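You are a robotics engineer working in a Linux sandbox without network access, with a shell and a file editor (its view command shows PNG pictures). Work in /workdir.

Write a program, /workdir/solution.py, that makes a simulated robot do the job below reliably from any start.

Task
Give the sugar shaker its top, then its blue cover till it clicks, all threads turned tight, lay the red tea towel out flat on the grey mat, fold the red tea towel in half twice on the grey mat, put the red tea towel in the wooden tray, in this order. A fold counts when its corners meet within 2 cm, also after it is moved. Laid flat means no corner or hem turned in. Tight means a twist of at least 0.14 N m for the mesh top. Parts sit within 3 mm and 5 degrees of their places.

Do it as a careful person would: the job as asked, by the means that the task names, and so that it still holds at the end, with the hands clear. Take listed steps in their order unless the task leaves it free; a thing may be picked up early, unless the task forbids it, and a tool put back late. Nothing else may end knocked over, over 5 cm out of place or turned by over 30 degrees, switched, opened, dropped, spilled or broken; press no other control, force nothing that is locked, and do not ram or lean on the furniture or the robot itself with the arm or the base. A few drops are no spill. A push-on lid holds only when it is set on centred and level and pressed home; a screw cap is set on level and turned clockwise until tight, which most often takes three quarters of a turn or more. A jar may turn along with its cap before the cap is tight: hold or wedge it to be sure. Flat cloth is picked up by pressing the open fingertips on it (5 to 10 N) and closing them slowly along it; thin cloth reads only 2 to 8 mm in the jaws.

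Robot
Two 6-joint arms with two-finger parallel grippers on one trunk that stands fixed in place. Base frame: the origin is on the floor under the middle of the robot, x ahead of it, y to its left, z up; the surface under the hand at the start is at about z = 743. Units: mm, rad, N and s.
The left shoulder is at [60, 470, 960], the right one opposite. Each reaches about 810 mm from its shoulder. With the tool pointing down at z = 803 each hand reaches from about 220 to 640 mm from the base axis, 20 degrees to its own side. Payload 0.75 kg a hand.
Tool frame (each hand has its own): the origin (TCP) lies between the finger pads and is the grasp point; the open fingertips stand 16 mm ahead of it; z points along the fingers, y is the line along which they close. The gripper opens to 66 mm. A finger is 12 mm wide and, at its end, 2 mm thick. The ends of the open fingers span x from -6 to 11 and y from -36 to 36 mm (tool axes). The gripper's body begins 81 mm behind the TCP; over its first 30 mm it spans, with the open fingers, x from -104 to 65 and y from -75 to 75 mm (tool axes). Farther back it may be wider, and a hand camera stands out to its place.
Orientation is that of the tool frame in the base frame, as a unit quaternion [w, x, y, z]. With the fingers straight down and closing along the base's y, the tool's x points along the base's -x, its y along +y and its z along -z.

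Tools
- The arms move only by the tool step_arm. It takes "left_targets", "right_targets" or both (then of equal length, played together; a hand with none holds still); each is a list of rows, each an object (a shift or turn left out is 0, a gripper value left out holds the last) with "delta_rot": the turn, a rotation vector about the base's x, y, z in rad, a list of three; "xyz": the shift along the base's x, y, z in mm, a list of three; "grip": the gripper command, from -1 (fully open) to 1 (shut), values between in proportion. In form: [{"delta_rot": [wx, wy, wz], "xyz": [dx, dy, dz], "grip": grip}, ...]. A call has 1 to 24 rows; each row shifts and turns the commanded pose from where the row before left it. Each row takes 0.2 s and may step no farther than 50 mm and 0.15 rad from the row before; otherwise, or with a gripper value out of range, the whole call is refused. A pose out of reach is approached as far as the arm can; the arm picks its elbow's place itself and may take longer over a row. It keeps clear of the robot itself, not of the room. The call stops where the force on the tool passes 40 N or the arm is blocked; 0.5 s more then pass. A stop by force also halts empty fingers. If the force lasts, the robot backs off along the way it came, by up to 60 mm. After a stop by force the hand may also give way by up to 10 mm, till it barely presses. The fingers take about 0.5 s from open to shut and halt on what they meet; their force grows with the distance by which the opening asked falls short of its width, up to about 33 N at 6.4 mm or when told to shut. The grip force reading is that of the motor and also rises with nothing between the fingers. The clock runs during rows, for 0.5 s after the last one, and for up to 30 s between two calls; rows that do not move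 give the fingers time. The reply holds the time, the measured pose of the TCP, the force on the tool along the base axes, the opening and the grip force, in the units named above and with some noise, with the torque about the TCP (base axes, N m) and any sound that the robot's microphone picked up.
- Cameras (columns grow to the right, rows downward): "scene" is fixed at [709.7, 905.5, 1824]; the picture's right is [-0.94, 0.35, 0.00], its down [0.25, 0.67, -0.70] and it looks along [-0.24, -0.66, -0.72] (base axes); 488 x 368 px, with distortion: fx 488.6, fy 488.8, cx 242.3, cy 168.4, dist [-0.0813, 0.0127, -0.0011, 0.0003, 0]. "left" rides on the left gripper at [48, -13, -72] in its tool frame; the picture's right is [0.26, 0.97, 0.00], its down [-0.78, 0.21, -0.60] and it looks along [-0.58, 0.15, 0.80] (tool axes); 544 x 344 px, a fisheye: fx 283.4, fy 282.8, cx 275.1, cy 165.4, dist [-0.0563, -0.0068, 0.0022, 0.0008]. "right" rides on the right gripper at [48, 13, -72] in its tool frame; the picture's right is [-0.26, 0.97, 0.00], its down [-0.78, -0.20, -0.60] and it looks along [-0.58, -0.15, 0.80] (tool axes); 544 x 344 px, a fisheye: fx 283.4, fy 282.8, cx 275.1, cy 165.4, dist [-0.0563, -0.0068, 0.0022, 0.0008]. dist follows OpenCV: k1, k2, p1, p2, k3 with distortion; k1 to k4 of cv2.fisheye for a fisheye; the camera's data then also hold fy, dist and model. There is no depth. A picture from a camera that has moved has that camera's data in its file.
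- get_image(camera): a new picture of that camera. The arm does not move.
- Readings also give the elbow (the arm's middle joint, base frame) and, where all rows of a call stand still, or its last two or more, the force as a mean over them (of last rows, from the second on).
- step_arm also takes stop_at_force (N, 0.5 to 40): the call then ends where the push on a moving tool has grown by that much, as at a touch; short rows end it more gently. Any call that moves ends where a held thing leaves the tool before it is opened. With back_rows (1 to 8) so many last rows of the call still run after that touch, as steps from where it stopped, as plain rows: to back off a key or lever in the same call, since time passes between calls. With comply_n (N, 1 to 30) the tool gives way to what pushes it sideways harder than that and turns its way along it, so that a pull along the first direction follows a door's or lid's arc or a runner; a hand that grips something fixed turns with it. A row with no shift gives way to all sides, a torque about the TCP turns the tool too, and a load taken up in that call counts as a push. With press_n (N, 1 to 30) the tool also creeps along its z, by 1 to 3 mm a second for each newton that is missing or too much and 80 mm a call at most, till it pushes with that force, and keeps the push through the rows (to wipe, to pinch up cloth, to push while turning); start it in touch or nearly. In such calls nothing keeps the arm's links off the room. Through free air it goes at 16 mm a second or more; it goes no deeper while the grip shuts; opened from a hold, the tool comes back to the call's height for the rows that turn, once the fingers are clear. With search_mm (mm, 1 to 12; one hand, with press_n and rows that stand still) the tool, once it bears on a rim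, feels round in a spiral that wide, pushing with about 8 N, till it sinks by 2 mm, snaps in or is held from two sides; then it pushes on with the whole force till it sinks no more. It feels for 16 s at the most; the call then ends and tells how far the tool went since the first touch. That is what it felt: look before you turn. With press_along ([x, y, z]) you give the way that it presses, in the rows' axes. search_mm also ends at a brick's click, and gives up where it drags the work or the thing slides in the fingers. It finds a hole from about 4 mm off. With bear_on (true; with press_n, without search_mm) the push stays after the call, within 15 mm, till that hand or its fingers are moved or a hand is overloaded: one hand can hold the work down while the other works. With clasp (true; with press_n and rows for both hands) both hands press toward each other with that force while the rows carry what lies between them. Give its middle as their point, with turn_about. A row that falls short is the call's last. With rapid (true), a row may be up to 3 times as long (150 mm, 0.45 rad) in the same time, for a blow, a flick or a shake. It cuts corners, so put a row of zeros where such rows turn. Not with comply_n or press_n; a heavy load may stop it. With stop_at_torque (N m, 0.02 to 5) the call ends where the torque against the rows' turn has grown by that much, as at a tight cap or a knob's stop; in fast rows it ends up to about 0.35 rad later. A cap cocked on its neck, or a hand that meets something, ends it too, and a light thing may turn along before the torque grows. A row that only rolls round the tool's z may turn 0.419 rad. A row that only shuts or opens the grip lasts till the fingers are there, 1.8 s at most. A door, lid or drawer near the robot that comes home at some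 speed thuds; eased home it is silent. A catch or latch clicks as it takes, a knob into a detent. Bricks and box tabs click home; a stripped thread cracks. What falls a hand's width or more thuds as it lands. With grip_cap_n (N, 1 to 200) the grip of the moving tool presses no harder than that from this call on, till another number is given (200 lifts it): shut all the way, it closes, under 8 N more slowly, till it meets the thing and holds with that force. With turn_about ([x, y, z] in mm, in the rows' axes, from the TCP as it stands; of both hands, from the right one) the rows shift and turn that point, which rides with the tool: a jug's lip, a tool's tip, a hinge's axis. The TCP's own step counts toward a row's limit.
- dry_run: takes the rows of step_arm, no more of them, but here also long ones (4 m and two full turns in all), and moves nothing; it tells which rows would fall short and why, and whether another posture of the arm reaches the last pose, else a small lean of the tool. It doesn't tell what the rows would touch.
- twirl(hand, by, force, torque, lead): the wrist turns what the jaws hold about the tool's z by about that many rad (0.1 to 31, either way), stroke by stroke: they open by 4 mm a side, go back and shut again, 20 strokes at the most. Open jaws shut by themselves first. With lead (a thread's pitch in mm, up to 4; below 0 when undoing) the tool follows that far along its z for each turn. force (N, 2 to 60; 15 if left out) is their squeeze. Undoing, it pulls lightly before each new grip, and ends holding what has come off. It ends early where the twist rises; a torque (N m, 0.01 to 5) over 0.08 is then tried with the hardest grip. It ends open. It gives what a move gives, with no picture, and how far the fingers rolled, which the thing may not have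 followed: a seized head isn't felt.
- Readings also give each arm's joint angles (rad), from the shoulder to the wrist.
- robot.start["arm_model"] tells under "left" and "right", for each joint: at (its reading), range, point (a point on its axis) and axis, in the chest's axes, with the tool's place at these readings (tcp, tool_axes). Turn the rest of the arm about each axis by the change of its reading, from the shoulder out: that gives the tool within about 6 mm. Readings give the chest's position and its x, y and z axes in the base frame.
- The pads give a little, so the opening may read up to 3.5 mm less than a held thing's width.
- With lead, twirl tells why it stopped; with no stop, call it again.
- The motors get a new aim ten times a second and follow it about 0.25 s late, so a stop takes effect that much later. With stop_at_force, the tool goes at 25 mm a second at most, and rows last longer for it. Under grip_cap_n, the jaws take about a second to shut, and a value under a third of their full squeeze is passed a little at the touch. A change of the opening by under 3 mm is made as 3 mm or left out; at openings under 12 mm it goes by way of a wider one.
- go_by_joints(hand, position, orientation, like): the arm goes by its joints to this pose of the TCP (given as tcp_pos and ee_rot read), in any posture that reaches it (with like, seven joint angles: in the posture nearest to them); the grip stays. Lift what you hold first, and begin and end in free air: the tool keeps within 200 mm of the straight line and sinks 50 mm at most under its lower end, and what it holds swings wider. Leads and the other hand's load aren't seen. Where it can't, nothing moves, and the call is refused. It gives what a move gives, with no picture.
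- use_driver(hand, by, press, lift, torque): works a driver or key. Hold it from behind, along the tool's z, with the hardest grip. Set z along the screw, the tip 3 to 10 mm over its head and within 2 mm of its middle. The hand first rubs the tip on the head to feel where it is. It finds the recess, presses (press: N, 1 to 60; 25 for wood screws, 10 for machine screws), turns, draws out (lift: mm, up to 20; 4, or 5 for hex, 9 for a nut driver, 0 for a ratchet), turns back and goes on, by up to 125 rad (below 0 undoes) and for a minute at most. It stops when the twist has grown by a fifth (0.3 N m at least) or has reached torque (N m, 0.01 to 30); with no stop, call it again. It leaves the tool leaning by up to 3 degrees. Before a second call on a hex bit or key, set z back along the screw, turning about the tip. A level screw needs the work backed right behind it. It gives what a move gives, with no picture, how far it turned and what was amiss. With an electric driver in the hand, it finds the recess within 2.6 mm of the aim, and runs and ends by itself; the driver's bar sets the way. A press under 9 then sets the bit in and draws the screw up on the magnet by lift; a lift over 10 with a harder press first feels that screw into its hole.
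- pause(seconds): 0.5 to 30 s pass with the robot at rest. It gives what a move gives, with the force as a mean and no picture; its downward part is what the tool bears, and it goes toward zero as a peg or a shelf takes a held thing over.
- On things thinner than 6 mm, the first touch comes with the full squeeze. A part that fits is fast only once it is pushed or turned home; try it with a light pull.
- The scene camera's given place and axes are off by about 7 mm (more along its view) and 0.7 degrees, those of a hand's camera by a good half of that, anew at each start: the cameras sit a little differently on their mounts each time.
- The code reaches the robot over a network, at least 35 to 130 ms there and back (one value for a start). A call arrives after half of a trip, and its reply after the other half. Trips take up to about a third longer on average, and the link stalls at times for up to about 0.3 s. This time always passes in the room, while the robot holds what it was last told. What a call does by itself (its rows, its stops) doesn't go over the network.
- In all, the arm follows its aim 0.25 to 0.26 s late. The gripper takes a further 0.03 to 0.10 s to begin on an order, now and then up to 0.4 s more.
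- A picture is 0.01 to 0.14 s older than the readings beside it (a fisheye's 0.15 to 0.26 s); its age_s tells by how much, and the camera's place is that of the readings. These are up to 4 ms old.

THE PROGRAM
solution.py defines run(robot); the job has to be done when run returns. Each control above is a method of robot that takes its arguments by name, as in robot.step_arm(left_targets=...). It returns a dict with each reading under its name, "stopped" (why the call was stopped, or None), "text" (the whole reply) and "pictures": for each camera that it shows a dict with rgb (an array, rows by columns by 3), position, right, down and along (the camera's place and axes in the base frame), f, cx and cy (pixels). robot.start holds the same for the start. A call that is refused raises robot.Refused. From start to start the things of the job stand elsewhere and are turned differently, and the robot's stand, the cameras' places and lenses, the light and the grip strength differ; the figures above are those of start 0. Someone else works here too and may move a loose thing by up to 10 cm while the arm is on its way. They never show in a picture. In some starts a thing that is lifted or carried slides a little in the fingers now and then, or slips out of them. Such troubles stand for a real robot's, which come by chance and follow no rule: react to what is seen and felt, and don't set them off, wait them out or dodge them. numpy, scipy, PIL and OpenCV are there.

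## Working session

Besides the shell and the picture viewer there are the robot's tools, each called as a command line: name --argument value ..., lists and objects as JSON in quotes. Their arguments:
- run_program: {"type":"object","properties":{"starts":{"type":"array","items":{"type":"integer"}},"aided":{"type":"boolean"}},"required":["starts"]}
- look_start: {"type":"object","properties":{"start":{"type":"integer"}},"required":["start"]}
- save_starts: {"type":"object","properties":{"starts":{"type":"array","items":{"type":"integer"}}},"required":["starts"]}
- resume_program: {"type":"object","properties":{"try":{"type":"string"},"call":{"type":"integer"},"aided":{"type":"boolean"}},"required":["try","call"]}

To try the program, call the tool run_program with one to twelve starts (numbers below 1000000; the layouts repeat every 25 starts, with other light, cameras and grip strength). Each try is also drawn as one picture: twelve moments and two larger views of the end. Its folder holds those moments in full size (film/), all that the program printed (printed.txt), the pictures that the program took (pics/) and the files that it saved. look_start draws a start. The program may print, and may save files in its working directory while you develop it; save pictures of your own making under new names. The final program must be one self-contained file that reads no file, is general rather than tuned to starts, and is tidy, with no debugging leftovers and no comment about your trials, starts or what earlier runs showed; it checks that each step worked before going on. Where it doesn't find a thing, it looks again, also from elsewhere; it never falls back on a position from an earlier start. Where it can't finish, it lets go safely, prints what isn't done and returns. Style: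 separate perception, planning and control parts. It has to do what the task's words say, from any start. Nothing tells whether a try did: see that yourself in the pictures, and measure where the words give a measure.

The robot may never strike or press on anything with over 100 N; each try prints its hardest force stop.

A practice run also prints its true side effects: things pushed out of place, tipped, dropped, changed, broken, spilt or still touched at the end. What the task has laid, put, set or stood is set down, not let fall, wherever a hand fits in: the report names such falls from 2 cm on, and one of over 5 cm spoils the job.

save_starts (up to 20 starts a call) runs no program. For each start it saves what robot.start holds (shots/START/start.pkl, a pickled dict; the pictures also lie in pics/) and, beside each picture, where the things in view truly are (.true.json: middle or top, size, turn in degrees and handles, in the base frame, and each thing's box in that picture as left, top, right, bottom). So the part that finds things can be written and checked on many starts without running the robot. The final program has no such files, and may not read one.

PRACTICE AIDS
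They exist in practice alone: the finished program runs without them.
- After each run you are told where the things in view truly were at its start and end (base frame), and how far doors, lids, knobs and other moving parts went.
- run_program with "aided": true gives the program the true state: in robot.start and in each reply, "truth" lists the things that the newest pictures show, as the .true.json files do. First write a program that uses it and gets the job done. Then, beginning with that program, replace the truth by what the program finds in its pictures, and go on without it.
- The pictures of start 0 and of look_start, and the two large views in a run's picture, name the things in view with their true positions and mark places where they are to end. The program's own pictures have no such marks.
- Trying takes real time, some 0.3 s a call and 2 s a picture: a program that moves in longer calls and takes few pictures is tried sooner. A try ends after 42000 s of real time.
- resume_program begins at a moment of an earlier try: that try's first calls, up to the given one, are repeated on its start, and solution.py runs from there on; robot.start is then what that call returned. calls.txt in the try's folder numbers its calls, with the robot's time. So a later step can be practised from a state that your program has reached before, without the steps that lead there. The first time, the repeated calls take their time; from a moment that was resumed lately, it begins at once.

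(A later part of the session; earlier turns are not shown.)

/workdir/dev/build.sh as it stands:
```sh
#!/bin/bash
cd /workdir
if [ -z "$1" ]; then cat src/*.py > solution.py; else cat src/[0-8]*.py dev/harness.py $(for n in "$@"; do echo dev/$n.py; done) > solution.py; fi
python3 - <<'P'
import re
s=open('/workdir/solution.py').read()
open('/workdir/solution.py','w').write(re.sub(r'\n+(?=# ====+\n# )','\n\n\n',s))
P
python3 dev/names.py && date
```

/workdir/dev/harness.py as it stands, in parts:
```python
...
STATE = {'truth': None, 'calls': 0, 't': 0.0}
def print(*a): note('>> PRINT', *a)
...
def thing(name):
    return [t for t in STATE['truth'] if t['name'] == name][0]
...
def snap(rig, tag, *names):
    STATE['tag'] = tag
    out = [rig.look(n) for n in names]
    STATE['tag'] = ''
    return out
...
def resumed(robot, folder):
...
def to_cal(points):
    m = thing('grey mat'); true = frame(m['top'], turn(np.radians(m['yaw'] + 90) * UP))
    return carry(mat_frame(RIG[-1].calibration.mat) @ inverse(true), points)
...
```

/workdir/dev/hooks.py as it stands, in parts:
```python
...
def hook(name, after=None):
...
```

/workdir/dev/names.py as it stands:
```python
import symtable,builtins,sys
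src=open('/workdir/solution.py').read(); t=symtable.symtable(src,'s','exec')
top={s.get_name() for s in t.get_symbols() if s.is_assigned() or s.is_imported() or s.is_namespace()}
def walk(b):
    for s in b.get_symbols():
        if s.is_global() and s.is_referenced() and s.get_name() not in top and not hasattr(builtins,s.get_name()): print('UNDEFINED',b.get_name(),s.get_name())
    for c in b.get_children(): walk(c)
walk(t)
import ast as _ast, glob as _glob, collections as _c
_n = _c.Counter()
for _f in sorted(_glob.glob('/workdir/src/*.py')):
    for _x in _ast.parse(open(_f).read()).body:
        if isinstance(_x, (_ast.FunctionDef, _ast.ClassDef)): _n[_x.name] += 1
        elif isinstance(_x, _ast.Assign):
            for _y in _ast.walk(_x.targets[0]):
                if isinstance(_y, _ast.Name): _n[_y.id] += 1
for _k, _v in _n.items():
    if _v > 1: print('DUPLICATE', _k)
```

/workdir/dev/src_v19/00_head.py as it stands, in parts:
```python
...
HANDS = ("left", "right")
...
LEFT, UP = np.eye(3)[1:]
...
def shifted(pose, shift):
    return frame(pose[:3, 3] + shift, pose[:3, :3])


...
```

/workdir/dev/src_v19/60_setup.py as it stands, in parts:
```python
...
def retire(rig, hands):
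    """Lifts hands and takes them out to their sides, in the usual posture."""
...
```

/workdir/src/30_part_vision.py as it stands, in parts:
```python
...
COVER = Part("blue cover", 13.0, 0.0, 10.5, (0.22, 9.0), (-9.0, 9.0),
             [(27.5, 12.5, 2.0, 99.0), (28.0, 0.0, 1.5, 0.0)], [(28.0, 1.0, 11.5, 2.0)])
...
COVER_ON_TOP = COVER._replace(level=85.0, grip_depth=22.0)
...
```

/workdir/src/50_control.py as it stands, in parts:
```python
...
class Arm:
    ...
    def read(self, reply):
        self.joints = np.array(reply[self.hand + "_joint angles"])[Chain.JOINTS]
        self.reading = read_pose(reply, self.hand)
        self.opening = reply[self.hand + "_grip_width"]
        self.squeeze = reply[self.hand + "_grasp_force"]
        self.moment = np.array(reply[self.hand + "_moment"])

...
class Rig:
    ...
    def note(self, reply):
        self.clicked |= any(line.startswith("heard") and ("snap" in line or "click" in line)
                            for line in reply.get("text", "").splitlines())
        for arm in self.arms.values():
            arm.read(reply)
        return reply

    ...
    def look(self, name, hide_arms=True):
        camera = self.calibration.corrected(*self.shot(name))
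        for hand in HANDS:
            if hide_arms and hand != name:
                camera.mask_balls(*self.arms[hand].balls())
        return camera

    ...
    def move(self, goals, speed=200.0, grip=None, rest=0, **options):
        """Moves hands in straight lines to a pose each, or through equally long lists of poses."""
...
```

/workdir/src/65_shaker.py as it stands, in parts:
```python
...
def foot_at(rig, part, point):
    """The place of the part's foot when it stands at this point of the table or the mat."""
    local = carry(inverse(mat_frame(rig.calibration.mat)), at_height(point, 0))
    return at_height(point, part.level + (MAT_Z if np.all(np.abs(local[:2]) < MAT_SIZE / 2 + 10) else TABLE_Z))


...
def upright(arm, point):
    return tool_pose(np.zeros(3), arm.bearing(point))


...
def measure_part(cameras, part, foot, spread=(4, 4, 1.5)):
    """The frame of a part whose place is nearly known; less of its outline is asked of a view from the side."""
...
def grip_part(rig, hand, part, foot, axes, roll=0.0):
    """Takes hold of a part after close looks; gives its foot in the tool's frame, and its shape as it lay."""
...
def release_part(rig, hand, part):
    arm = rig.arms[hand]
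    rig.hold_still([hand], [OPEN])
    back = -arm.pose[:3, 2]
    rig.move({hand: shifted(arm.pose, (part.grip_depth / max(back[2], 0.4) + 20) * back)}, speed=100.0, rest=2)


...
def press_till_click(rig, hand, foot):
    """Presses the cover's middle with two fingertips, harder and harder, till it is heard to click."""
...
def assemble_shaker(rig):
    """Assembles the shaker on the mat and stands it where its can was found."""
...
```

```bash
cd /workdir; grep -H "PRINT\|sank" runs/139_*/log.txt | sed 's/runs.139_start//; s/.log.txt//' | cut -c1-140; tail -62 runs/139_start445/log.txt | grep -v fit_part | awk -F'|' '{print $1 $2 $3}' | cut -c1-230
```

```text
427:[182 254s] >> < lower_till_borne sank 83.0
427:[182 254s] >> PRINT Setback: the can is no longer under the blue cover
427:[184 258s] >> < lower_till_borne sank 0.3
427:[199 285s] >> PRINT Setback: the blue cover came off
427:[308 432s] >> < lower_till_borne sank 0.5
442:[199 293s] >> < lower_till_borne sank 77.7
442:[199 293s] >> PRINT Setback: the can is no longer under the blue cover
442:[201 297s] >> < lower_till_borne sank 0.0
442:[216 325s] >> PRINT Setback: the blue cover came off
442:[259 394s] >> PRINT Setback: the fingers did not get round the blue cover
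442:[272 410s] >> PRINT Setback: the fingers did not get round the blue cover
442:[346 506s] >> < lower_till_borne sank -0.0
445:[189 263s] >> < lower_till_borne sank 85.5
445:[189 263s] >> PRINT Setback: the can is no longer under the blue cover
445:[191 267s] >> < lower_till_borne sank 0.2
445:[206 294s] >> PRINT Setback: the blue cover came off
445:[301 428s] >> < lower_till_borne sank 0.1
447:[61 81s] >> PRINT Setback: the mesh top slipped out of the fingers
447:[200 273s] >> < lower_till_borne sank 84.5
447:[200 273s] >> PRINT Setback: the can is no longer under the blue cover
447:[202 277s] >> < lower_till_borne sank -0.0
447:[217 304s] >> PRINT Setback: the blue cover came off
447:[314 435s] >> PRINT Setback: the blue cover slipped out of the fingers
447:[338 469s] >> < lower_till_borne sank 0.2
[261 373s]    . step_arm  [3] 1.0s l p[374.1, 144.6, 779.0] F[2.3, -1.2, 1.9] M[0.14, 0.14, -0.04] w65.6 g0.1 
[262 375s]    . step_arm  [3] 0.9s l p[373.0, 143.4, 778.8] F[2.4, -2.5, -2.0] M[0.11, 0.09, 0.06] w65.6 g0.0 
[263 376s]    . step_arm  [3] 0.9s l p[373.1, 143.2, 779.1] F[-1.2, 2.4, -3.1] M[-0.08, -0.14, -0.07] w65.6 g0.1 
[264 377s]    . step_arm  [4] 0.9s l p[373.5, 142.5, 763.9] F[1.9, -1.9, 2.0] M[0.14, 0.1, 0.0] w65.6 g0.0 
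[265 377s] look 57 left close_on_part can [322, 3, 784] y-26 t0  top [322, 3, 825] y167 t0  cover [370, 135, 749] y-128 t0 
[266 378s]    . step_arm  [3] 0.9s l p[373.6, 142.7, 761.6] F[-4.5, 5.7, 1.3] M[-0.1, -0.11, 0.0] w65.6 g0.0 
[267 380s]    . step_arm  [2] 1.2s l p[374.0, 142.9, 761.6] F[-2.1, 2.4, 2.0] M[0.17, 0.1, 0.01] w54.6 g22.9 
[268 381s]    . step_arm  [5] 2.0s l p[376.6, 143.3, 885.3] F[-1.8, 1.2, -3.8] M[-0.14, -0.1, 0.02] w54.6 g23.1 
[269 383s]    . step_arm  [7] 2.9s l p[392.0, 39.9, 889.4] F[-8.0, 11.0, -1.2] M[-0.06, -0.07, -0.01] w54.6 g23.5 
[270 383s] look 58 left set_on can [322, 3, 784] y-26 t0  top [322, 3, 825] y167 t0  cover [386, 31, 877] y-142 t0 
[271 386s]    . step_arm  [8] 3.1s l p[277.1, -31.4, 888.4] F[-5.5, 14.1, -2.5] M[-0.19, -0.05, -0.06] w54.6 g22.9 
[272 386s] look 59 left set_on can [322, 3, 784] y-26 t0  top [322, 3, 825] y167 t0  cover [269, -42, 876] y-142 t0 
[273 388s]    . step_arm  [6] 2.8s l p[329.3, 15.9, 882.8] F[6.9, -13.4, 0.2] M[0.17, 0.12, 0.02] w54.6 g22.4 
[274 388s] look 60 left seat_in_hand can [322, 3, 784] y-26 t0  top [322, 3, 825] y167 t0  cover [323, 5, 871] y-142 t0 
[275 389s]    . step_arm  [4] 2.2s l p[329.3, 14.9, 865.9] F[1.7, -2.2, 2.2] M[0.2, 0.05, 0.03] w54.6 g23.0 
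[276 391s]    . step_arm  [3] 1.4s l p[329.2, 13.7, 864.7] F[-2.1, 1.7, 2.8] M[0.19, 0.05, 0.0] w54.6 g22.3 
[277 392s]    . step_arm  [2] 1.4s l p[328.0, 15.1, 851.9] F[1.6, -3.5, 3.0] M[0.16, 0.04, 0.0] w54.6 g23.2 
[278 393s]    . step_arm {'press_n': 8.0} [4] 2.2s l p[328.4, 14.4, 847.5] F[3.0, -4.1, 16.1] M[0.19, 0.17, 0.01] w54.6 g23.2 
[279 394s]    . step_arm  [1] 1.3s l p[327.7, 15.6, 847.9] F[0.4, 2.2, 6.9] M[-0.28, -0.07, -0.03] w54.6 g23.3 
[280 395s]    . step_arm  [1] 1.0s l p[326.9, 17.1, 845.6] F[-1.7, 3.7, 1.0] M[-0.07, -0.04, -0.03] w65.6 g0.0 heard: snap 
[281 396s]    . step_arm  [4] 1.1s l p[325.9, 15.8, 876.6] F[-0.4, 1.5, -4.6] M[-0.14, -0.14, 0.0] w65.6 g0.1 
[281 396s] >> < click_on_cover 
[282 397s]    . step_arm  [2] 0.8s l p[325.9, 14.1, 920.0] F[-0.2, 2.0, -3.6] M[-0.18, -0.04, 0.0] w65.6 g0.1 
[283 400s]    . step_arm  [13] 2.4s l p[325.0, 600.8, 1023.7] F[-4.2, -2.2, -4.1] M[0.07, -0.19, 0.0] w65.6 g0.1 
[284 404s]    . step_arm  [18] 2.9s r p[289.7, -30.9, 938.8] F[-3.5, -7.9, -0.4] M[-0.06, -0.02, -0.01] w66.0 g0.1 
[285 404s] look 61 right find_part can [321, 5, 784] y-26 t0  top [321, 5, 825] y167 t0  cover [321, 4, 836] y-141 t0 
[286 406s]    . step_arm  [7] 1.4s r p[307.3, -46.9, 938.9] F[5.5, 9.1, 0.1] M[-0.02, 0.06, -0.02] w66.0 g0.1 
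[287 406s] look 62 right find_part can [321, 5, 784] y-26 t0  top [321, 5, 825] y167 t0  cover [321, 4, 836] y-141 t0 
[288 410s]    . step_arm  [6] 2.4s r p[300.2, -39.2, 920.8] F[4.1, 7.2, -0.9] M[-0.1, 0.08, 0.0] w66.0 g0.0 
[289 412s]    . step_arm  [6] 1.3s r p[316.9, -15.9, 871.3] F[-2.8, -6.0, 1.5] M[-0.2, 0.14, -0.01] w66.0 g0.0 
[290 412s] look 63 right grip_part can [321, 5, 784] y-26 t0  top [321, 5, 825] y167 t0  cover [321, 4, 836] y-141 t0 
[291 413s]    . step_arm  [3] 0.9s r p[315.8, -12.3, 867.0] F[-3.4, -5.1, 0.0] M[0.01, -0.03, 0.0] w66.0 g0.0 
[292 414s]    . step_arm  [5] 1.2s r p[323.6, -0.7, 836.5] F[-3.5, -4.8, 2.2] M[-0.23, 0.07, 0.05] w66.0 g0.1 
[293 414s] look 64 right close_on_part can [321, 5, 784] y-26 t0  top [321, 5, 825] y167 t0  cover [321, 4, 836] y-141 t0 
[294 416s]    . step_arm  [2] 2.0s r p[325.1, -0.3, 836.4] F[-3.3, -5.9, 1.9] M[0.17, -0.03, -0.01] w55.2 g23.1 
[295 417s]    . step_arm  [2] 1.7s r p[323.8, -1.4, 869.1] F[-0.1, 0.1, -6.1] M[0.16, -0.12, 0.01] w55.2 g23.1 
[296 421s]    . step_arm  [20] 7.6s r p[711.0, -291.6, 868.9] F[-13.7, -3.9, -2.1] M[0.09, -0.17, 0.0] w55.2 g23.5 
[297 421s] look 65 right seat_in_hand can [714, -287, 818] y-71 t1  top [713, -287, 859] y121 t1  cover [713, -288, 870] y173 t1 
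[298 423s]    . step_arm  [3] 2.0s r p[708.9, -290.2, 839.5] F[3.3, 0.3, 1.8] M[-0.1, 0.22, 0.04] w55.2 g23.4 
[299 424s]    . step_arm  [3] 1.7s r p[710.2, -289.9, 831.6] F[-12.2, -2.8, 0.4] M[-0.07, 0.25, -0.01] w55.2 g22.9 
[300 427s]    . step_arm {'press_n': 5.0, 'press_along': [0.0, 0.0, -1.0]} [12] 5.7s r p[714.7, -288.4, 831.5] F[0.4, -0.2, 5.2] M[-0.13, 0.19, -0.01] w55.2 g23.5 
[301 428s]    . step_arm  [1] 1.6s r p[714.7, -288.5, 831.5] F[0.1, 0.1, 3.6] M[0.04, -0.31, 0.01] w55.2 g23.1 
[301 428s] >> < lower_till_borne sank 0.1
[302 429s]    . step_arm  [1] 1.1s r p[712.6, -289.1, 830.1] F[-9.8, -3.4, 0.3] M[0.12, -0.2, -0.05] w66.0 g0.0 
[303 430s]    . step_arm  [5] 1.2s r p[692.6, -295.3, 872.0] F[13.6, 3.2, -0.7] M[-0.05, 0.25, 0.01] w66.0 g0.1 
[304 430s] look 66 right move_part can [717, -284, 781] y-71 t0  top [717, -284, 822] y121 t0  cover [717, -284, 833] y173 t0 
[304 430s] >> < move_part 
[304 430s] >> < assemble_shaker 
[305 431s]    . step_arm  [2] 0.8s r p[693.6, -292.4, 921.0] F[0.1, -0.2, -2.6] M[0.1, -0.13, -0.01] w66.0 g0.1 
[306 434s]    . step_arm  [11] 2.0s r p[342.1, -590.5, 1027.8] F[5.6, -2.0, 0.9] M[0.0, -0.18, -0.03] w66.0 g0.1 
```

```bash
cd /workdir && python3 - <<'P'
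import glob,re,collections
C=collections.Counter(); ex=collections.defaultdict(list)
for f in sorted(glob.glob('runs/*/log.txt')):
    s=open(f).read()
    if '< assemble_shaker \n' not in s and '< click_on_cover \n' not in s: continue
    m=re.findall(r'top \[(-?\d+), (-?\d+), (\d+)\] y\S+ t(\d+) \| cover \[(-?\d+), (-?\d+), (\d+)\] y\S+ t(\d+)',s)
    if not m: continue
    v=list(map(int,m[-1]))
    k=(v[6]-v[2], v[7], max(abs(v[0]-v[4]),abs(v[1]-v[5])))
    C[k]+=1; ex[k].append(f.split('/')[1])
for k in sorted(C): print(k,C[k],ex[k][-3:])
P
grep -h -o "heard: .*" runs/1[0-3]*/log.txt | cut -c1-40 | sort | uniq -c | sort -rn | head
```

```text
(0, 89, 7) 2 ['060_start103', '060_start114']
(9, 0, 0) 52 ['138_start422', '138_start423', '139_start447']
(9, 1, 0) 3 ['124_start305', '124_start338', '137_start401']
(9, 1, 1) 1 ['124_start307']
(10, 0, 0) 29 ['138_start421', '139_start427', '139_start442']
(11, 0, 0) 1 ['139_start445']
     39 heard: snap 
      3 heard: snap stops so far: 1, the hardest
      1 heard: thud 
```

```bash
cd /workdir && cat > dev/d3.py <<'P'
LIMIT = 1500
def experiment(robot):
    rig = resumed(robot, '139_start445'); rig.look('scene'); rig.look('left')
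    note('>>', [t for t in STATE['truth'] if t['name'] in ('blue cover', 'mesh top')])
    hand = 'left'; arm = rig.arms[hand]
    foot = foot_at(rig, COVER_ON_TOP, to_cal(np.array(thing('blue cover')['centre'], float))) + 2 * UP
    seat, _ = grip_part(rig, hand, COVER._replace(grip_depth=9.0), foot, upright(arm, foot))
    start = arm.pose
    rig.move({hand: shifted(start, 25 * UP)}, speed=60.0, rest=3); snap(rig, 'lifted', 'left', 'scene')
    rig.move({hand: start}, speed=40.0, rest=3); release_part(rig, hand, COVER); snap(rig, 'back', 'left', 'scene')
    rig.clicked = False
    foot = measure_part([rig.look(hand)], COVER, foot + UP, (4, 4, 5, 0.04, 0.04))[:3, 3]
    press_till_click(rig, hand, foot); snap(rig, 'pressed', 'left', 'scene')
    note('>> clicked', rig.clicked)
P
dev/build.sh hooks hooks2 d3
```

```text
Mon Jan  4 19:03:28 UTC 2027
```

resume_program --try "139_start445" --call 281 --aided true

```text
start 445: the program ran to its end; ended at 426 s after 33 calls; force stops 0; side effects: none; picture: runs/140_start445/film.png
truly, at the start (base frame, mm): shaker can middle [713.0, -286.0, 781.0], turned -63.0 degrees; mesh top middle [676.0, -445.0, 750.0], turned -63.0 degrees; blue cover middle [566.0, 233.0, 746.0], turned -100.0 degrees; red tea towel middle [428.0, 341.0, 762.0], its own corners [[390.0, 315.0, 742.0], [424.0, 227.0, 741.0], [496.0, 242.0, 770.0], [512.0, 443.0, 741.0]], 26% lying open; grey mat top [443.0, -60.0, 743.0], turned -90.0 degrees; linen tray top [418.0, -440.0, 745.0], turned -91.0 degrees; wooden tray middle [418.0, -440.0, 752.0], turned -91.0 degrees
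truly, at the end (base frame, mm): shaker can middle [319.0, 6.0, 784.0], turned -26.0 degrees; mesh top middle [319.0, 6.0, 825.0], turned 167.0 degrees; blue cover middle [320.0, 5.0, 836.0], turned -141.0 degrees; red tea towel middle [428.0, 341.0, 762.0], its own corners [[390.0, 315.0, 742.0], [424.0, 227.0, 741.0], [496.0, 242.0, 770.0], [512.0, 443.0, 741.0]], 26% lying open; grey mat top [443.0, -60.0, 743.0], turned -90.0 degrees; linen tray top [418.0, -440.0, 745.0], turned -91.0 degrees; wooden tray middle [418.0, -440.0, 752.0], turned -91.0 degrees
```

```bash
cd /workdir; cat runs/140_start445/log.txt | grep "look\|>>\|press_n" | awk -F'|' '{print $1 $2 $3}' | cut -c1-420
```

```text
[2 397s] look 0 scene experiment can [321, 5, 784] y-26 t0  top [321, 5, 825] y167 t0  cover [321, 4, 836] y-141 t0 
[3 397s] look 1 left experiment can [321, 5, 784] y-26 t0  top [321, 5, 825] y167 t0  cover [321, 4, 836] y-141 t0 
[3 397s] >> [{'name': 'mesh top', 'centre': [321.0, 5.0, 825.0], 'size': [56.0, 56.0, 21.0], 'yaw': 167.0, 'tilt': 0, 'foot_top_z': [815.0, 836.0]}, {'name': 'blue cover', 'centre': [321.0, 4.0, 836.0], 'size': [56.0, 56.0, 13.0], 'yaw': -141.0, 'tilt': 0, 'foot_top_z': [829.0, 842.0]}]
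[6 400s] look 2 left grip_part can [321, 5, 784] y-26 t0  top [321, 5, 825] y167 t0  cover [321, 4, 836] y-141 t0 
[9 403s] look 3 left close_on_part can [321, 5, 784] y-26 t0  top [321, 5, 825] y167 t0  cover [321, 4, 836] y-141 t0 
[12 406s] look 4 left lifted can [321, 5, 803] y-26 t1  top [321, 5, 844] y167 t1  cover [321, 4, 855] y-141 t1 
[13 406s] look 5 scene lifted can [321, 5, 803] y-26 t1  top [321, 5, 844] y167 t1  cover [321, 4, 855] y-141 t1 
[17 410s] look 6 left back can [320, 5, 784] y-26 t0  top [320, 5, 825] y167 t0  cover [320, 4, 836] y-141 t0 
[18 410s] look 7 scene back can [320, 5, 784] y-26 t0  top [320, 5, 825] y167 t0  cover [320, 4, 836] y-141 t0 
[19 410s] look 8 left experiment can [320, 5, 784] y-26 t0  top [320, 5, 825] y167 t0  cover [320, 4, 836] y-141 t0 
[23 415s]    . step_arm {'press_n': 10.0} [5] 1.9s l p[326.7, 13.3, 859.0] F[4.7, -8.5, 12.6] M[0.13, 0.16, 0.04] w30.1 g0.2 
[24 417s]    . step_arm {'press_n': 15.0} [5] 1.8s l p[326.7, 13.5, 859.0] F[2.9, -7.0, 17.7] M[0.22, 0.2, 0.0] w30.1 g0.5 
[25 418s]    . step_arm {'press_n': 20.0} [5] 1.8s l p[326.3, 13.9, 858.9] F[4.6, -6.4, 20.6] M[0.22, 0.2, -0.03] w30.1 g0.3 
[26 420s]    . step_arm {'press_n': 25.0} [5] 1.8s l p[326.3, 14.0, 858.9] F[3.2, -6.6, 26.9] M[0.24, 0.29, 0.03] w30.1 g0.5 
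[27 422s]    . step_arm {'press_n': 30.0} [5] 1.8s l p[326.2, 14.2, 858.8] F[2.8, -5.3, 32.0] M[0.3, 0.33, 0.03] w30.1 g0.1 
[32 426s] look 9 left pressed can [319, 6, 784] y-26 t0  top [319, 6, 825] y167 t0  cover [320, 5, 836] y-141 t0 
[33 426s] look 10 scene pressed can [319, 6, 784] y-26 t0  top [319, 6, 825] y167 t0  cover [320, 5, 836] y-141 t0 
[33 426s] >> clicked False
```

```bash
cd /workdir && cat > dev/d2.py <<'P'
LIMIT = 1500
for _n in ('move_part', 'screw_on_top', 'click_on_cover', 'assemble_shaker'): hook(_n)
hook('lower_till_borne', lambda r, *a: f"sank {r:.1f}")
hook('fit_part', lambda r, cams, part, guess, *a: f"{part.name} {part.level} score {r[1]:.2f} at {r[0][:3, 3]} guess {guess}")
def experiment(robot):
    rig = resumed(robot, '132_start1016'); rig.look('scene')
    assemble_shaker(rig); retire(rig, HANDS)
P
dev/build.sh hooks hooks2 d2
```

```text
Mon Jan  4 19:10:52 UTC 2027
```

resume_program --try "131_start1016" --call 38 --aided true

```text
start 1016: the program ran to its end; ended at 440 s after 270 calls; force stops 0; side effects: none; picture: runs/141_start1016/film.png
truly, at the start (base frame, mm): shaker can middle [717.0, -352.0, 781.0], turned -85.0 degrees; mesh top middle [639.0, -351.0, 750.0], turned -95.0 degrees; blue cover middle [575.0, 277.0, 746.0], turned -89.0 degrees; red tea towel middle [428.0, 341.0, 762.0], its own corners [[390.0, 315.0, 742.0], [424.0, 227.0, 741.0], [496.0, 242.0, 770.0], [512.0, 443.0, 741.0]], 26% lying open; grey mat top [443.0, -60.0, 743.0], turned -90.0 degrees; linen tray top [414.0, -444.0, 745.0], turned -85.0 degrees; wooden tray middle [414.0, -444.0, 752.0], turned -85.0 degrees
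truly, at the end (base frame, mm): shaker can middle [784.0, -322.0, 781.0], turned -58.0 degrees; mesh top middle [784.0, -322.0, 822.0], turned 116.0 degrees; blue cover middle [784.0, -322.0, 832.0], turned -147.0 degrees; red tea towel middle [428.0, 341.0, 762.0], its own corners [[390.0, 315.0, 742.0], [424.0, 227.0, 741.0], [496.0, 242.0, 770.0], [512.0, 443.0, 741.0]], 26% lying open; grey mat top [443.0, -60.0, 743.0], turned -90.0 degrees; linen tray top [414.0, -444.0, 745.0], turned -85.0 degrees; wooden tray middle [414.0, -444.0, 752.0], turned -85.0 degrees
```

```bash
cd /workdir; grep "PRINT\|sank\|< move_part\|look" runs/141_start1016/log.txt | awk -F'|' '{print $1 $2 $3}' | cut -c1-170 | grep -v "set_on\|screwing"; tail -32 runs/141_start1016/log.txt | grep -v "look " | cut -c1-200
```

```text
[2 55s] look 0 scene experiment can [801, -323, 781] y-85 t0  top [639, -351, 750] y-95 t0  cover [575, 277, 746] y-89 t0 
[5 58s] look 1 scene search_targets can [801, -323, 781] y-85 t0  top [639, -351, 750] y-95 t0  cover [575, 277, 746] y-89 t0 
[7 66s] look 2 right find_part can [801, -323, 781] y-85 t0  top [639, -351, 750] y-95 t0  cover [575, 277, 746] y-89 t0 
[9 68s] look 3 right find_part can [801, -323, 781] y-85 t0  top [639, -351, 750] y-95 t0  cover [575, 277, 746] y-89 t0 
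[12 74s] look 4 right grip_part can [801, -323, 781] y-85 t0  top [639, -351, 750] y-95 t0  cover [575, 277, 746] y-89 t0 
[15 77s] look 5 right close_on_part can [801, -323, 781] y-85 t0  top [639, -351, 750] y-95 t0  cover [575, 277, 746] y-89 t0 
[19 83s] >> < move_part FAILED the right arm did not get where it was sent
[19 83s] >> PRINT Setback: the right arm did not get where it was sent
[23 93s] >> < lower_till_borne sank 46.1
[31 104s] look 6 right find_part can [697, -289, 781] y-82 t0  top [639, -351, 750] y-95 t0  cover [575, 277, 746] y-89 t0 
[33 107s] look 7 right find_part can [697, -289, 781] y-82 t0  top [639, -351, 750] y-95 t0  cover [575, 277, 746] y-89 t0 
[36 111s] look 8 right grip_part can [697, -289, 781] y-82 t0  top [639, -351, 750] y-95 t0  cover [575, 277, 746] y-89 t0 
[40 116s] look 9 right close_on_part can [697, -289, 781] y-82 t0  top [639, -351, 750] y-95 t0  cover [575, 277, 746] y-89 t0 
[44 123s] look 10 right seat_in_hand can [325, -1, 834] y-38 t0  top [639, -351, 750] y-95 t0  cover [575, 277, 746] y-89 t0 
[48 129s] >> < move_part 
[51 133s] look 11 right find_part can [325, 4, 784] y-38 t0  top [639, -351, 750] y-95 t0  cover [575, 277, 746] y-89 t0 
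[53 135s] look 12 right find_part can [325, 4, 784] y-38 t0  top [639, -351, 750] y-95 t0  cover [575, 277, 746] y-89 t0 
[56 140s] look 13 right grip_part can [325, 4, 784] y-38 t0  top [639, -351, 750] y-95 t0  cover [575, 277, 746] y-89 t0 
[59 143s] look 14 right close_on_part can [325, 4, 784] y-38 t0  top [639, -351, 750] y-95 t0  cover [575, 277, 746] y-89 t0 
[63 149s] look 15 right seat_in_hand can [325, 4, 784] y-38 t0  top [375, -149, 791] y-61 t1  cover [575, 277, 746] y-89 t0 
[67 155s] >> < move_part 
[71 160s] look 16 right grip_part can [325, 4, 784] y-38 t0  top [372, -148, 753] y-61 t0  cover [575, 277, 746] y-89 t0 
[74 163s] look 17 right close_on_part can [325, 4, 784] y-38 t0  top [372, -148, 753] y-61 t0  cover [575, 277, 746] y-89 t0 
[82 172s] look 20 right seat_in_hand can [325, 4, 784] y-38 t0  top [325, 4, 860] y-46 t1  cover [575, 277, 746] y-89 t0 
[114 223s] look 22 right seat_in_hand can [321, 1, 827] y-48 t1  top [321, 2, 868] y126 t1  cover [575, 277, 746] y-89 t0 
[119 229s] look 23 right screw_on_top can [322, -3, 784] y-48 t0  top [322, -3, 825] y126 t0  cover [575, 277, 746] y-89 t0 
[123 236s] look 24 scene search_targets can [322, -3, 784] y-48 t0  top [322, -3, 825] y126 t0  cover [575, 277, 746] y-89 t0 
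[125 240s] look 25 left find_part can [322, -3, 784] y-48 t0  top [322, -3, 825] y126 t0  cover [575, 277, 746] y-89 t0 
[127 242s] look 26 left find_part can [322, -3, 784] y-48 t0  top [322, -3, 825] y126 t0  cover [575, 277, 746] y-89 t0 
[130 245s] look 27 left grip_part can [322, -3, 784] y-48 t0  top [322, -3, 825] y126 t0  cover [575, 277, 746] y-89 t0 
[133 248s] look 28 left close_on_part can [322, -3, 784] y-48 t0  top [322, -3, 825] y126 t0  cover [575, 277, 746] y-89 t0 
[137 254s] look 29 left seat_in_hand can [322, -3, 784] y-48 t0  top [322, -3, 825] y126 t0  cover [375, 136, 784] y-115 t0 
[141 260s] >> < move_part 
[144 263s] look 30 left grip_part can [322, -3, 784] y-48 t0  top [322, -3, 825] y126 t0  cover [371, 135, 749] y-115 t0 
[147 266s] look 31 left close_on_part can [322, -3, 784] y-48 t0  top [322, -3, 825] y126 t0  cover [371, 135, 749] y-115 t0 
[149 269s] >> PRINT Setback: the blue cover slipped out of the fingers
[154 278s] look 32 right find_part can [322, -3, 784] y-48 t0  top [322, -3, 825] y126 t0  cover [388, 142, 749] y-122 t0 
[156 280s] look 33 right find_part can [322, -3, 784] y-48 t0  top [322, -3, 825] y126 t0  cover [388, 142, 749] y-122 t0 
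[159 290s] look 34 left find_part can [322, -3, 784] y-48 t0  top [322, -3, 825] y126 t0  cover [388, 142, 749] y-122 t0 
[161 292s] look 35 left find_part can [322, -3, 784] y-48 t0  top [322, -3, 825] y126 t0  cover [388, 142, 749] y-122 t0 
[164 295s] look 36 left grip_part can [322, -3, 784] y-48 t0  top [322, -3, 825] y126 t0  cover [388, 142, 749] y-122 t0 
[167 298s] look 37 left close_on_part can [322, -3, 784] y-48 t0  top [322, -3, 825] y126 t0  cover [388, 142, 749] y-122 t0 
[172 304s] look 38 left seat_in_hand can [322, -3, 784] y-48 t0  top [322, -3, 825] y126 t0  cover [373, 134, 781] y-124 t0 
[176 310s] >> < move_part 
[179 312s] look 39 left grip_part can [322, -3, 784] y-48 t0  top [322, -3, 825] y126 t0  cover [372, 135, 749] y-124 t0 
[184 318s] look 40 left close_on_part can [322, -3, 784] y-48 t0  top [322, -3, 825] y126 t0  cover [372, 135, 749] y-124 t0 
[192 327s] look 43 left seat_in_hand can [322, -3, 784] y-48 t0  top [322, -3, 825] y126 t0  cover [322, -3, 870] y-138 t0 
[202 338s] look 44 left click_on_cover can [322, -3, 784] y-49 t0  top [322, -3, 825] y125 t0  cover [322, -3, 836] y-138 t0 
[216 359s] look 45 right find_part can [322, -3, 784] y-49 t0  top [322, -3, 825] y125 t0  cover [322, -3, 835] y-138 t0 
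[218 361s] look 46 right find_part can [322, -3, 784] y-49 t0  top [322, -3, 825] y125 t0  cover [322, -3, 835] y-138 t0 
[221 368s] look 47 right grip_part can [322, -3, 784] y-49 t0  top [322, -3, 825] y125 t0  cover [322, -3, 835] y-138 t0 
[224 371s] look 48 right close_on_part can [322, -3, 784] y-49 t0  top [322, -3, 825] y125 t0  cover [322, -3, 835] y-138 t0 
[224 371s] >> < move_part FAILED the blue cover is not where it was
[224 371s] >> PRINT Setback: the blue cover is not where it was
[228 376s] look 49 right rescue_shaker can [322, -3, 784] y-49 t0  top [322, -3, 825] y125 t0  cover [322, -3, 835] y-138 t0 
[230 379s] look 50 right rescue_shaker can [322, -3, 784] y-49 t0  top [322, -3, 825] y125 t0  cover [322, -3, 835] y-138 t0 
[232 382s] look 51 right find_part can [322, -3, 784] y-49 t0  top [322, -3, 825] y125 t0  cover [322, -3, 835] y-138 t0 
[234 384s] look 52 right find_part can [322, -3, 784] y-49 t0  top [322, -3, 825] y125 t0  cover [322, -3, 835] y-138 t0 
[237 390s] look 53 right grip_part can [322, -3, 784] y-49 t0  top [322, -3, 825] y125 t0  cover [322, -3, 835] y-138 t0 
[240 394s] look 54 right close_on_part can [322, -3, 784] y-49 t0  top [322, -3, 825] y125 t0  cover [322, -3, 835] y-138 t0 
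[240 394s] >> < move_part FAILED the blue cover is not where it was
[240 394s] >> PRINT Setback: the blue cover is not where it was
[244 399s] look 55 right rescue_shaker can [322, -3, 784] y-49 t0  top [322, -3, 825] y125 t0  cover [322, -3, 835] y-138 t0 
[246 402s] look 56 right rescue_shaker can [322, -3, 784] y-49 t0  top [322, -3, 825] y125 t0  cover [322, -3, 835] y-138 t0 
[248 404s] look 57 right find_part can [322, -3, 784] y-49 t0  top [322, -3, 825] y125 t0  cover [322, -3, 835] y-138 t0 
[250 407s] look 58 right find_part can [322, -3, 784] y-49 t0  top [322, -3, 825] y125 t0  cover [322, -3, 835] y-138 t0 
[253 413s] look 59 right grip_part can [322, -3, 784] y-49 t0  top [322, -3, 825] y125 t0  cover [322, -3, 835] y-138 t0 
[256 416s] look 60 right close_on_part can [322, -3, 784] y-49 t0  top [322, -3, 825] y125 t0  cover [322, -3, 835] y-138 t0 
[261 426s] look 61 right seat_in_hand can [785, -326, 812] y-58 t1  top [786, -326, 853] y116 t1  cover [786, -326, 863] y-147 t1 
[265 433s] >> < lower_till_borne sank -0.1
[268 436s] look 62 right move_part can [784, -322, 781] y-58 t0  top [784, -322, 822] y116 t0  cover [784, -322, 832] y-147 t0 
[268 436s] >> < move_part 
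[250 407s] >> < fit_part blue cover 85.0 score 0.79 at [325.   -1.7 826.2] guess [325.7  -2.  826. ]
[250 407s] >> < fit_part mesh top 72.5 score 0.25 at [ 200.7 -133.5  813. ] guess [ 199.7 -134.   813.5]
[250 407s] >> < fit_part mesh top 72.5 score 0.19 at [299.8 -43.7 813.3] guess [298.7 -44.  813.5]
[250 407s] >> < fit_part mesh top 72.5 score 0.26 at [350.7 130.  816.5] guess [346.7 127.  813.5]
[250 407s] >> < fit_part mesh top 72.5 score 0.19 at [278.5 -15.2 814. ] guess [277.7 -17.  813.5]
[251 412s]    . step_arm  [12] 3.0s r p[235.4, -28.7, 898.6] F[-0.6, -5.8, 1.6] M[0.04, 0.16, 0.09] w65.9 g0.1 
[252 413s]    . step_arm  [6] 1.3s r p[277.9, -12.4, 869.3] F[-1.2, -4.3, 3.0] M[-0.06, -0.06, -0.18] w65.9 g0.0 
[253 413s] >> < fit_part blue cover 85.0 score 0.78 at [323.5  -4.5 826.5] guess [325.   -1.7 828. ]
[254 415s]    . step_arm  [3] 0.8s r p[280.6, -13.6, 863.2] F[-0.7, 0.7, 2.4] M[-0.05, -0.06, -0.17] w65.9 g0.0 
[255 416s]    . step_arm  [6] 1.1s r p[314.6, -0.6, 836.4] F[-1.5, -5.4, 2.5] M[-0.04, -0.06, -0.19] w65.9 g0.2 
[256 416s] >> < fit_part blue cover 85.0 score 0.46 at [337.3   3.3 823.7] guess [323.5  -4.5 828. ]
[257 418s]    . step_arm  [4] 1.0s r p[330.1, 7.3, 837.4] F[-1.7, -5.2, 2.3] M[-0.04, -0.13, -0.07] w65.9 g0.1 
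[258 420s]    . step_arm  [2] 2.0s r p[330.4, 7.7, 837.3] F[-0.4, -3.7, 2.5] M[0.0, 0.06, 0.02] w51.0 g25.0 
[259 421s]    . step_arm  [2] 1.4s r p[330.1, 7.7, 868.8] F[0.5, -0.5, -5.3] M[0.06, 0.07, 0.2] w51.0 g24.9 
[260 426s]    . step_arm  [23] 9.0s r p[795.7, -319.5, 865.1] F[-15.9, -2.8, -0.9] M[-0.02, -0.22, 0.0] w51.0 g24.9 
[261 426s] >> < fit_part blue cover 85.0 score 0.50 at [ 804.1 -329.9  851.3] guess [ 800.3 -325.6  858.6]
[262 428s]    . step_arm  [3] 1.8s r p[796.0, -314.6, 848.9] F[-6.5, -1.3, 0.6] M[0.02, 0.2, 0.01] w51.0 g24.9 
[263 429s]    . step_arm  [4] 1.9s r p[793.9, -315.6, 834.2] F[-0.8, -1.0, 2.3] M[0.01, 0.24, -0.02] w51.0 g25.1 
[264 432s]    . step_arm {'press_n': 5.0, 'press_along': [0.0, 0.0, -1.0]} [12] 3.7s r p[795.2, -315.3, 834.3] F[0.1, -0.6, 5.1] M[-0.03, 0.28, -0.03] w51.0 g24.9 
[265 433s]    . step_arm  [1] 1.0s r p[794.9, -315.4, 834.1] F[11.3, 2.4, 6.4] M[0.13, 0.16, 0.06] w51.0 g25.4 
[265 433s] >> < lower_till_borne sank -0.1
[266 434s]    . step_arm  [1] 1.1s r p[794.9, -315.3, 834.8] F[-1.0, -0.4, -0.6] M[-0.03, 0.02, 0.0] w65.9 g0.1 
[267 436s]    . step_arm  [5] 1.1s r p[747.9, -322.3, 865.3] F[12.4, 1.9, -2.7] M[-0.05, 0.19, -0.06] w65.9 g0.1 
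[268 436s] >> < fit_part blue cover 85.0 score 0.59 at [ 791.7 -322.7  823.9] guess [ 804. -326.  825.]
[268 436s] >> < move_part 
[268 436s] >> < assemble_shaker 
[269 437s]    . step_arm  [2] 0.7s r p[749.7, -322.0, 920.7] F[-0.5, 0.2, -3.1] M[0.02, -0.17, 0.02] w65.9 g0.1 
[270 440s]    . step_arm  [11] 1.8s r p[342.9, -600.2, 1030.6] F[5.7, -1.8, 1.2] M[0.01, -0.18, -0.05] w65.9 g0.1 
```

```bash
cd /workdir/dev && cat movestat.py; python3 movestat.py 2>&1 | tail -70
```

```text
import re,glob,numpy as np
seen=set(); n=0
for f in sorted(glob.glob('/workdir/runs/*/log.txt')):
    st=f.split('start')[-1].split('/')[0]
    txt=open(f).read()
    if 'grip_part' not in txt or st in seen or ' can [' not in txt: continue
    seen.add(st); first={}; done=set(); gripped=0
    for l in txt.split('\n'):
        m=re.search(r'p\[([-\d.]+), ([-\d.]+), ([-\d.]+)\].* w(5\d\.\d)',l)
        if m:
            p=np.array([float(m[1]),float(m[2])])
            for k,v in first.items():
                if np.linalg.norm(v[:2]-p)<50: done.add(k)
        for k,c in re.findall(r'(can|top|cover) (\[[-\d, ]+\])',l):
            c=np.array(eval(c)); first.setdefault(k,c)
            if k not in done and np.linalg.norm(c-first[k])>15:
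                done.add(k); sh=np.array([60,470*np.sign(c[1])])
                print(f.split('/')[3],l.split(']')[0],k,first[k],c,'by',int(np.linalg.norm(c-first[k])),'dist',int(np.linalg.norm(first[k][:2]-sh)),int(np.linalg.norm(c[:2]-sh)))
print(len(seen))
034_start3 [60 76s top [ 660 -480  750] [ 613 -550  750] by 84 dist 600 558
034_start7 [60 78s top [ 654 -431  750] [ 732 -492  750] by 99 dist 595 672
060_start101 [38 49s can [ 684 -273  781] [ 751 -273  781] by 67 dist 654 718
065_start163 [54 74s top [ 773 -417  750] [ 718 -350  750] by 86 dist 714 668
065_start167 [34 48s can [ 686 -259  781] [ 670 -330  781] by 72 dist 660 625
065_start168 [34 46s can [ 714 -275  781] [ 727 -352  781] by 78 dist 682 677
076_start202 [60 86s top [ 632 -450  750] [ 612 -377  750] by 75 dist 572 559
076_start203 [38 53s can [ 628 -389  781] [ 718 -383  781] by 90 dist 573 663
076_start207 [54 79s top [ 654 -431  750] [ 656 -482  750] by 51 dist 595 596
076_start208 [64 93s top [ 610 -383  750] [ 612 -436  750] by 53 dist 556 553
076_start211 [38 50s can [ 625 -350  781] [ 652 -413  781] by 68 dist 577 594
076_start213 [35 47s can [ 654 -431  781] [ 669 -512  781] by 82 dist 595 610
086_start241 [34 48s can [ 717 -352  781] [ 737 -265  781] by 89 dist 667 707
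086_start247 [34 47s can [ 729 -315  781] [ 738 -241  781] by 74 dist 686 715
123_start302 [34 47s can [ 715 -313  781] [ 696 -403  781] by 91 dist 673 639
123_start303 [257 410s cover [702 242 746] [679 329 746] by 89 dist 681 634
124_start308 [34 45s can [ 701 -293  781] [ 698 -375  781] by 82 dist 664 645
125_start350 [130 193s cover [725 241 746] [702 144 746] by 99 dist 703 720
125_start351 [38 52s can [ 684 -273  781] [ 722 -311  781] by 53 dist 654 680
125_start362 [145 219s cover [736 317 746] [804 362 746] by 81 dist 693 751
132_start1014 [42 58s can [ 638 -397  781] [ 706 -372  781] by 72 dist 582 653
137_start400 [65 87s top [ 704 -457  750] [ 702 -531  750] by 74 dist 644 644
137_start408 [142 202s cover [600 270 746] [668 198 746] by 99 dist 575 666
138_start415 [56 80s top [ 674 -456  750] [ 632 -384  750] by 83 dist 614 578
138_start422 [137 193s cover [681 227 746] [702 167 746] by 63 dist 666 709
106
```

```bash
cd /workdir && grep -v "look " runs/141_start1016/log.txt | sed -n '14,36p' | cut -c1-260; grep -B1 "FAILED the blue cover is not" runs/141_start1016/log.txt | cut -c1-200
```

```text
[13 75s]    . step_arm  [3] 0.8s r p[753.8, -328.0, 842.3] F[-10.2, -2.2, 0.5] M[0.06, -0.18, 0.0] w65.9 g0.0 
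[14 77s]    . step_arm  [7] 1.3s r p[794.8, -319.5, 810.2] F[-14.5, -2.0, 2.7] M[0.0, -0.19, 0.03] w65.9 g0.1 
[15 77s] >> < fit_part shaker can 0.0 score 0.40 at [ 803.  -327.3  742.3] guess [ 800.5 -326.5  740. ]
[16 79s]    . step_arm  [3] 0.8s r p[796.9, -321.2, 810.1] F[-15.0, -1.8, 3.0] M[0.01, -0.2, 0.03] w65.9 g0.0 
[17 80s]    . step_arm  [2] 1.6s r p[796.9, -320.8, 810.2] F[-3.8, 0.0, 3.2] M[-0.11, 0.18, 0.02] w52.8 g24.9 
[18 81s]    . step_arm  [2] 1.1s r p[794.3, -322.3, 834.7] F[-0.1, 0.8, -4.8] M[0.04, -0.17, -0.02] w52.8 g25.2 
[19 83s]    . step_arm  [23] 1.8s r p[691.6, -290.1, 856.4] F[6.1, 3.9, -6.8] M[-0.09, 0.15, -0.13] w52.8 g24.8 right hand out of reach, approached as far as the arm can: row 4 (row 4: the arm can't take that pose from this posture; short by 5.0 mm and 0.0 rad
[19 83s] >> < move_part FAILED the right arm did not get where it was sent
[19 83s] >> PRINT Setback: the right arm did not get where it was sent
[20 86s]    . step_arm {'press_n': 5.0, 'press_along': [0.0, 0.0, -1.0]} [12] 3.8s r p[693.4, -285.9, 849.7] F[1.4, -0.9, 0.4] M[0.03, 0.2, 0.08] w52.8 g24.6 
[21 89s]    . step_arm {'press_n': 5.0, 'press_along': [0.0, 0.0, -1.0]} [12] 3.3s r p[691.1, -286.0, 812.0] F[-5.8, -0.4, 4.1] M[-0.09, 0.38, 0.05] w52.8 g24.7 
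[22 92s]    . step_arm {'press_n': 5.0, 'press_along': [0.0, 0.0, -1.0]} [12] 3.4s r p[692.7, -285.4, 811.3] F[-6.0, 0.3, 6.7] M[-0.06, 0.33, 0.01] w52.8 g24.8 
[23 93s]    . step_arm  [1] 0.9s r p[692.7, -285.5, 811.3] F[-3.4, -0.2, 3.3] M[-0.06, -0.2, 0.01] w52.8 g25.2 
[23 93s] >> < lower_till_borne sank 46.1
[24 95s]    . step_arm  [1] 1.7s r p[692.8, -285.6, 811.3] F[2.1, -0.5, -0.5] M[-0.06, 0.09, 0.03] w65.8 g0.0 
[25 96s]    . step_arm  [3] 1.0s r p[645.2, -297.3, 844.7] F[7.1, 2.0, -3.1] M[-0.03, 0.18, -0.03] w65.8 g0.0 
[26 97s]    . step_arm  [2, 2] 0.7s l p[336.0, 603.8, 1021.8] F[4.4, 1.4, 0.6] M[-0.08, 0.12, -0.01] w65.9 g0.1 r p[646.5, -297.8, 902.9] F[0.4, 0.3, -4.3] M[-0.06, -0.14, -0.03] w65.8 g0.0 
[27 98s]    . step_arm  [1] 0.6s r p[646.1, -297.6, 919.6] F[0.9, 1.7, -2.7] M[-0.03, -0.15, -0.05] w65.8 g0.1 
[28 99s]    . step_arm  [12] 1.0s r p[641.2, -304.9, 926.2] F[5.6, 1.0, -3.4] M[-0.08, -0.12, -0.08] w65.8 g0.1 right hand out of reach, approached as far as the arm can: row 1 (row 1: the arm can't take that pose from this posture; short by 14.0 mm and 0.035 
[29 102s]    . go_by_joints {'hand': 'right', 'position': [340.0, -600.0, 1020.0], 'orientation': [np.float64(0.0), np.float64(0.14943813247359922), np.float64(0.9887710779360424), np.float64(0.0)], 'like': [-0.43484945605805053, -0.1558540354799022, 0.0, 1.87
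[30 104s]    . step_arm  [12] 2.4s r p[538.6, -303.7, 948.5] F[-6.9, -3.2, -2.0] M[0.05, -0.06, -0.02] w65.8 g0.1 
[32 107s]    . step_arm  [7] 1.4s r p[555.2, -355.2, 943.6] F[-8.5, -1.1, -0.3] M[0.01, -0.17, -0.03] w65.8 g0.1 
[33 107s] >> < fit_part shaker can 0.0 score 0.67 at [ 698.6 -292.2  740.1] guess [ 698.2 -292.   741. ]
[224 371s] >> < fit_part blue cover 85.0 score 0.25 at [327.5  -3.1 826.2] guess [324.2  -4.4 828. ]
[224 371s] >> < move_part FAILED the blue cover is not where it was
--
[240 394s] >> < fit_part blue cover 85.0 score 0.25 at [326.8  -2.6 826.2] guess [325.4  -3.7 828. ]
[240 394s] >> < move_part FAILED the blue cover is not where it was
```

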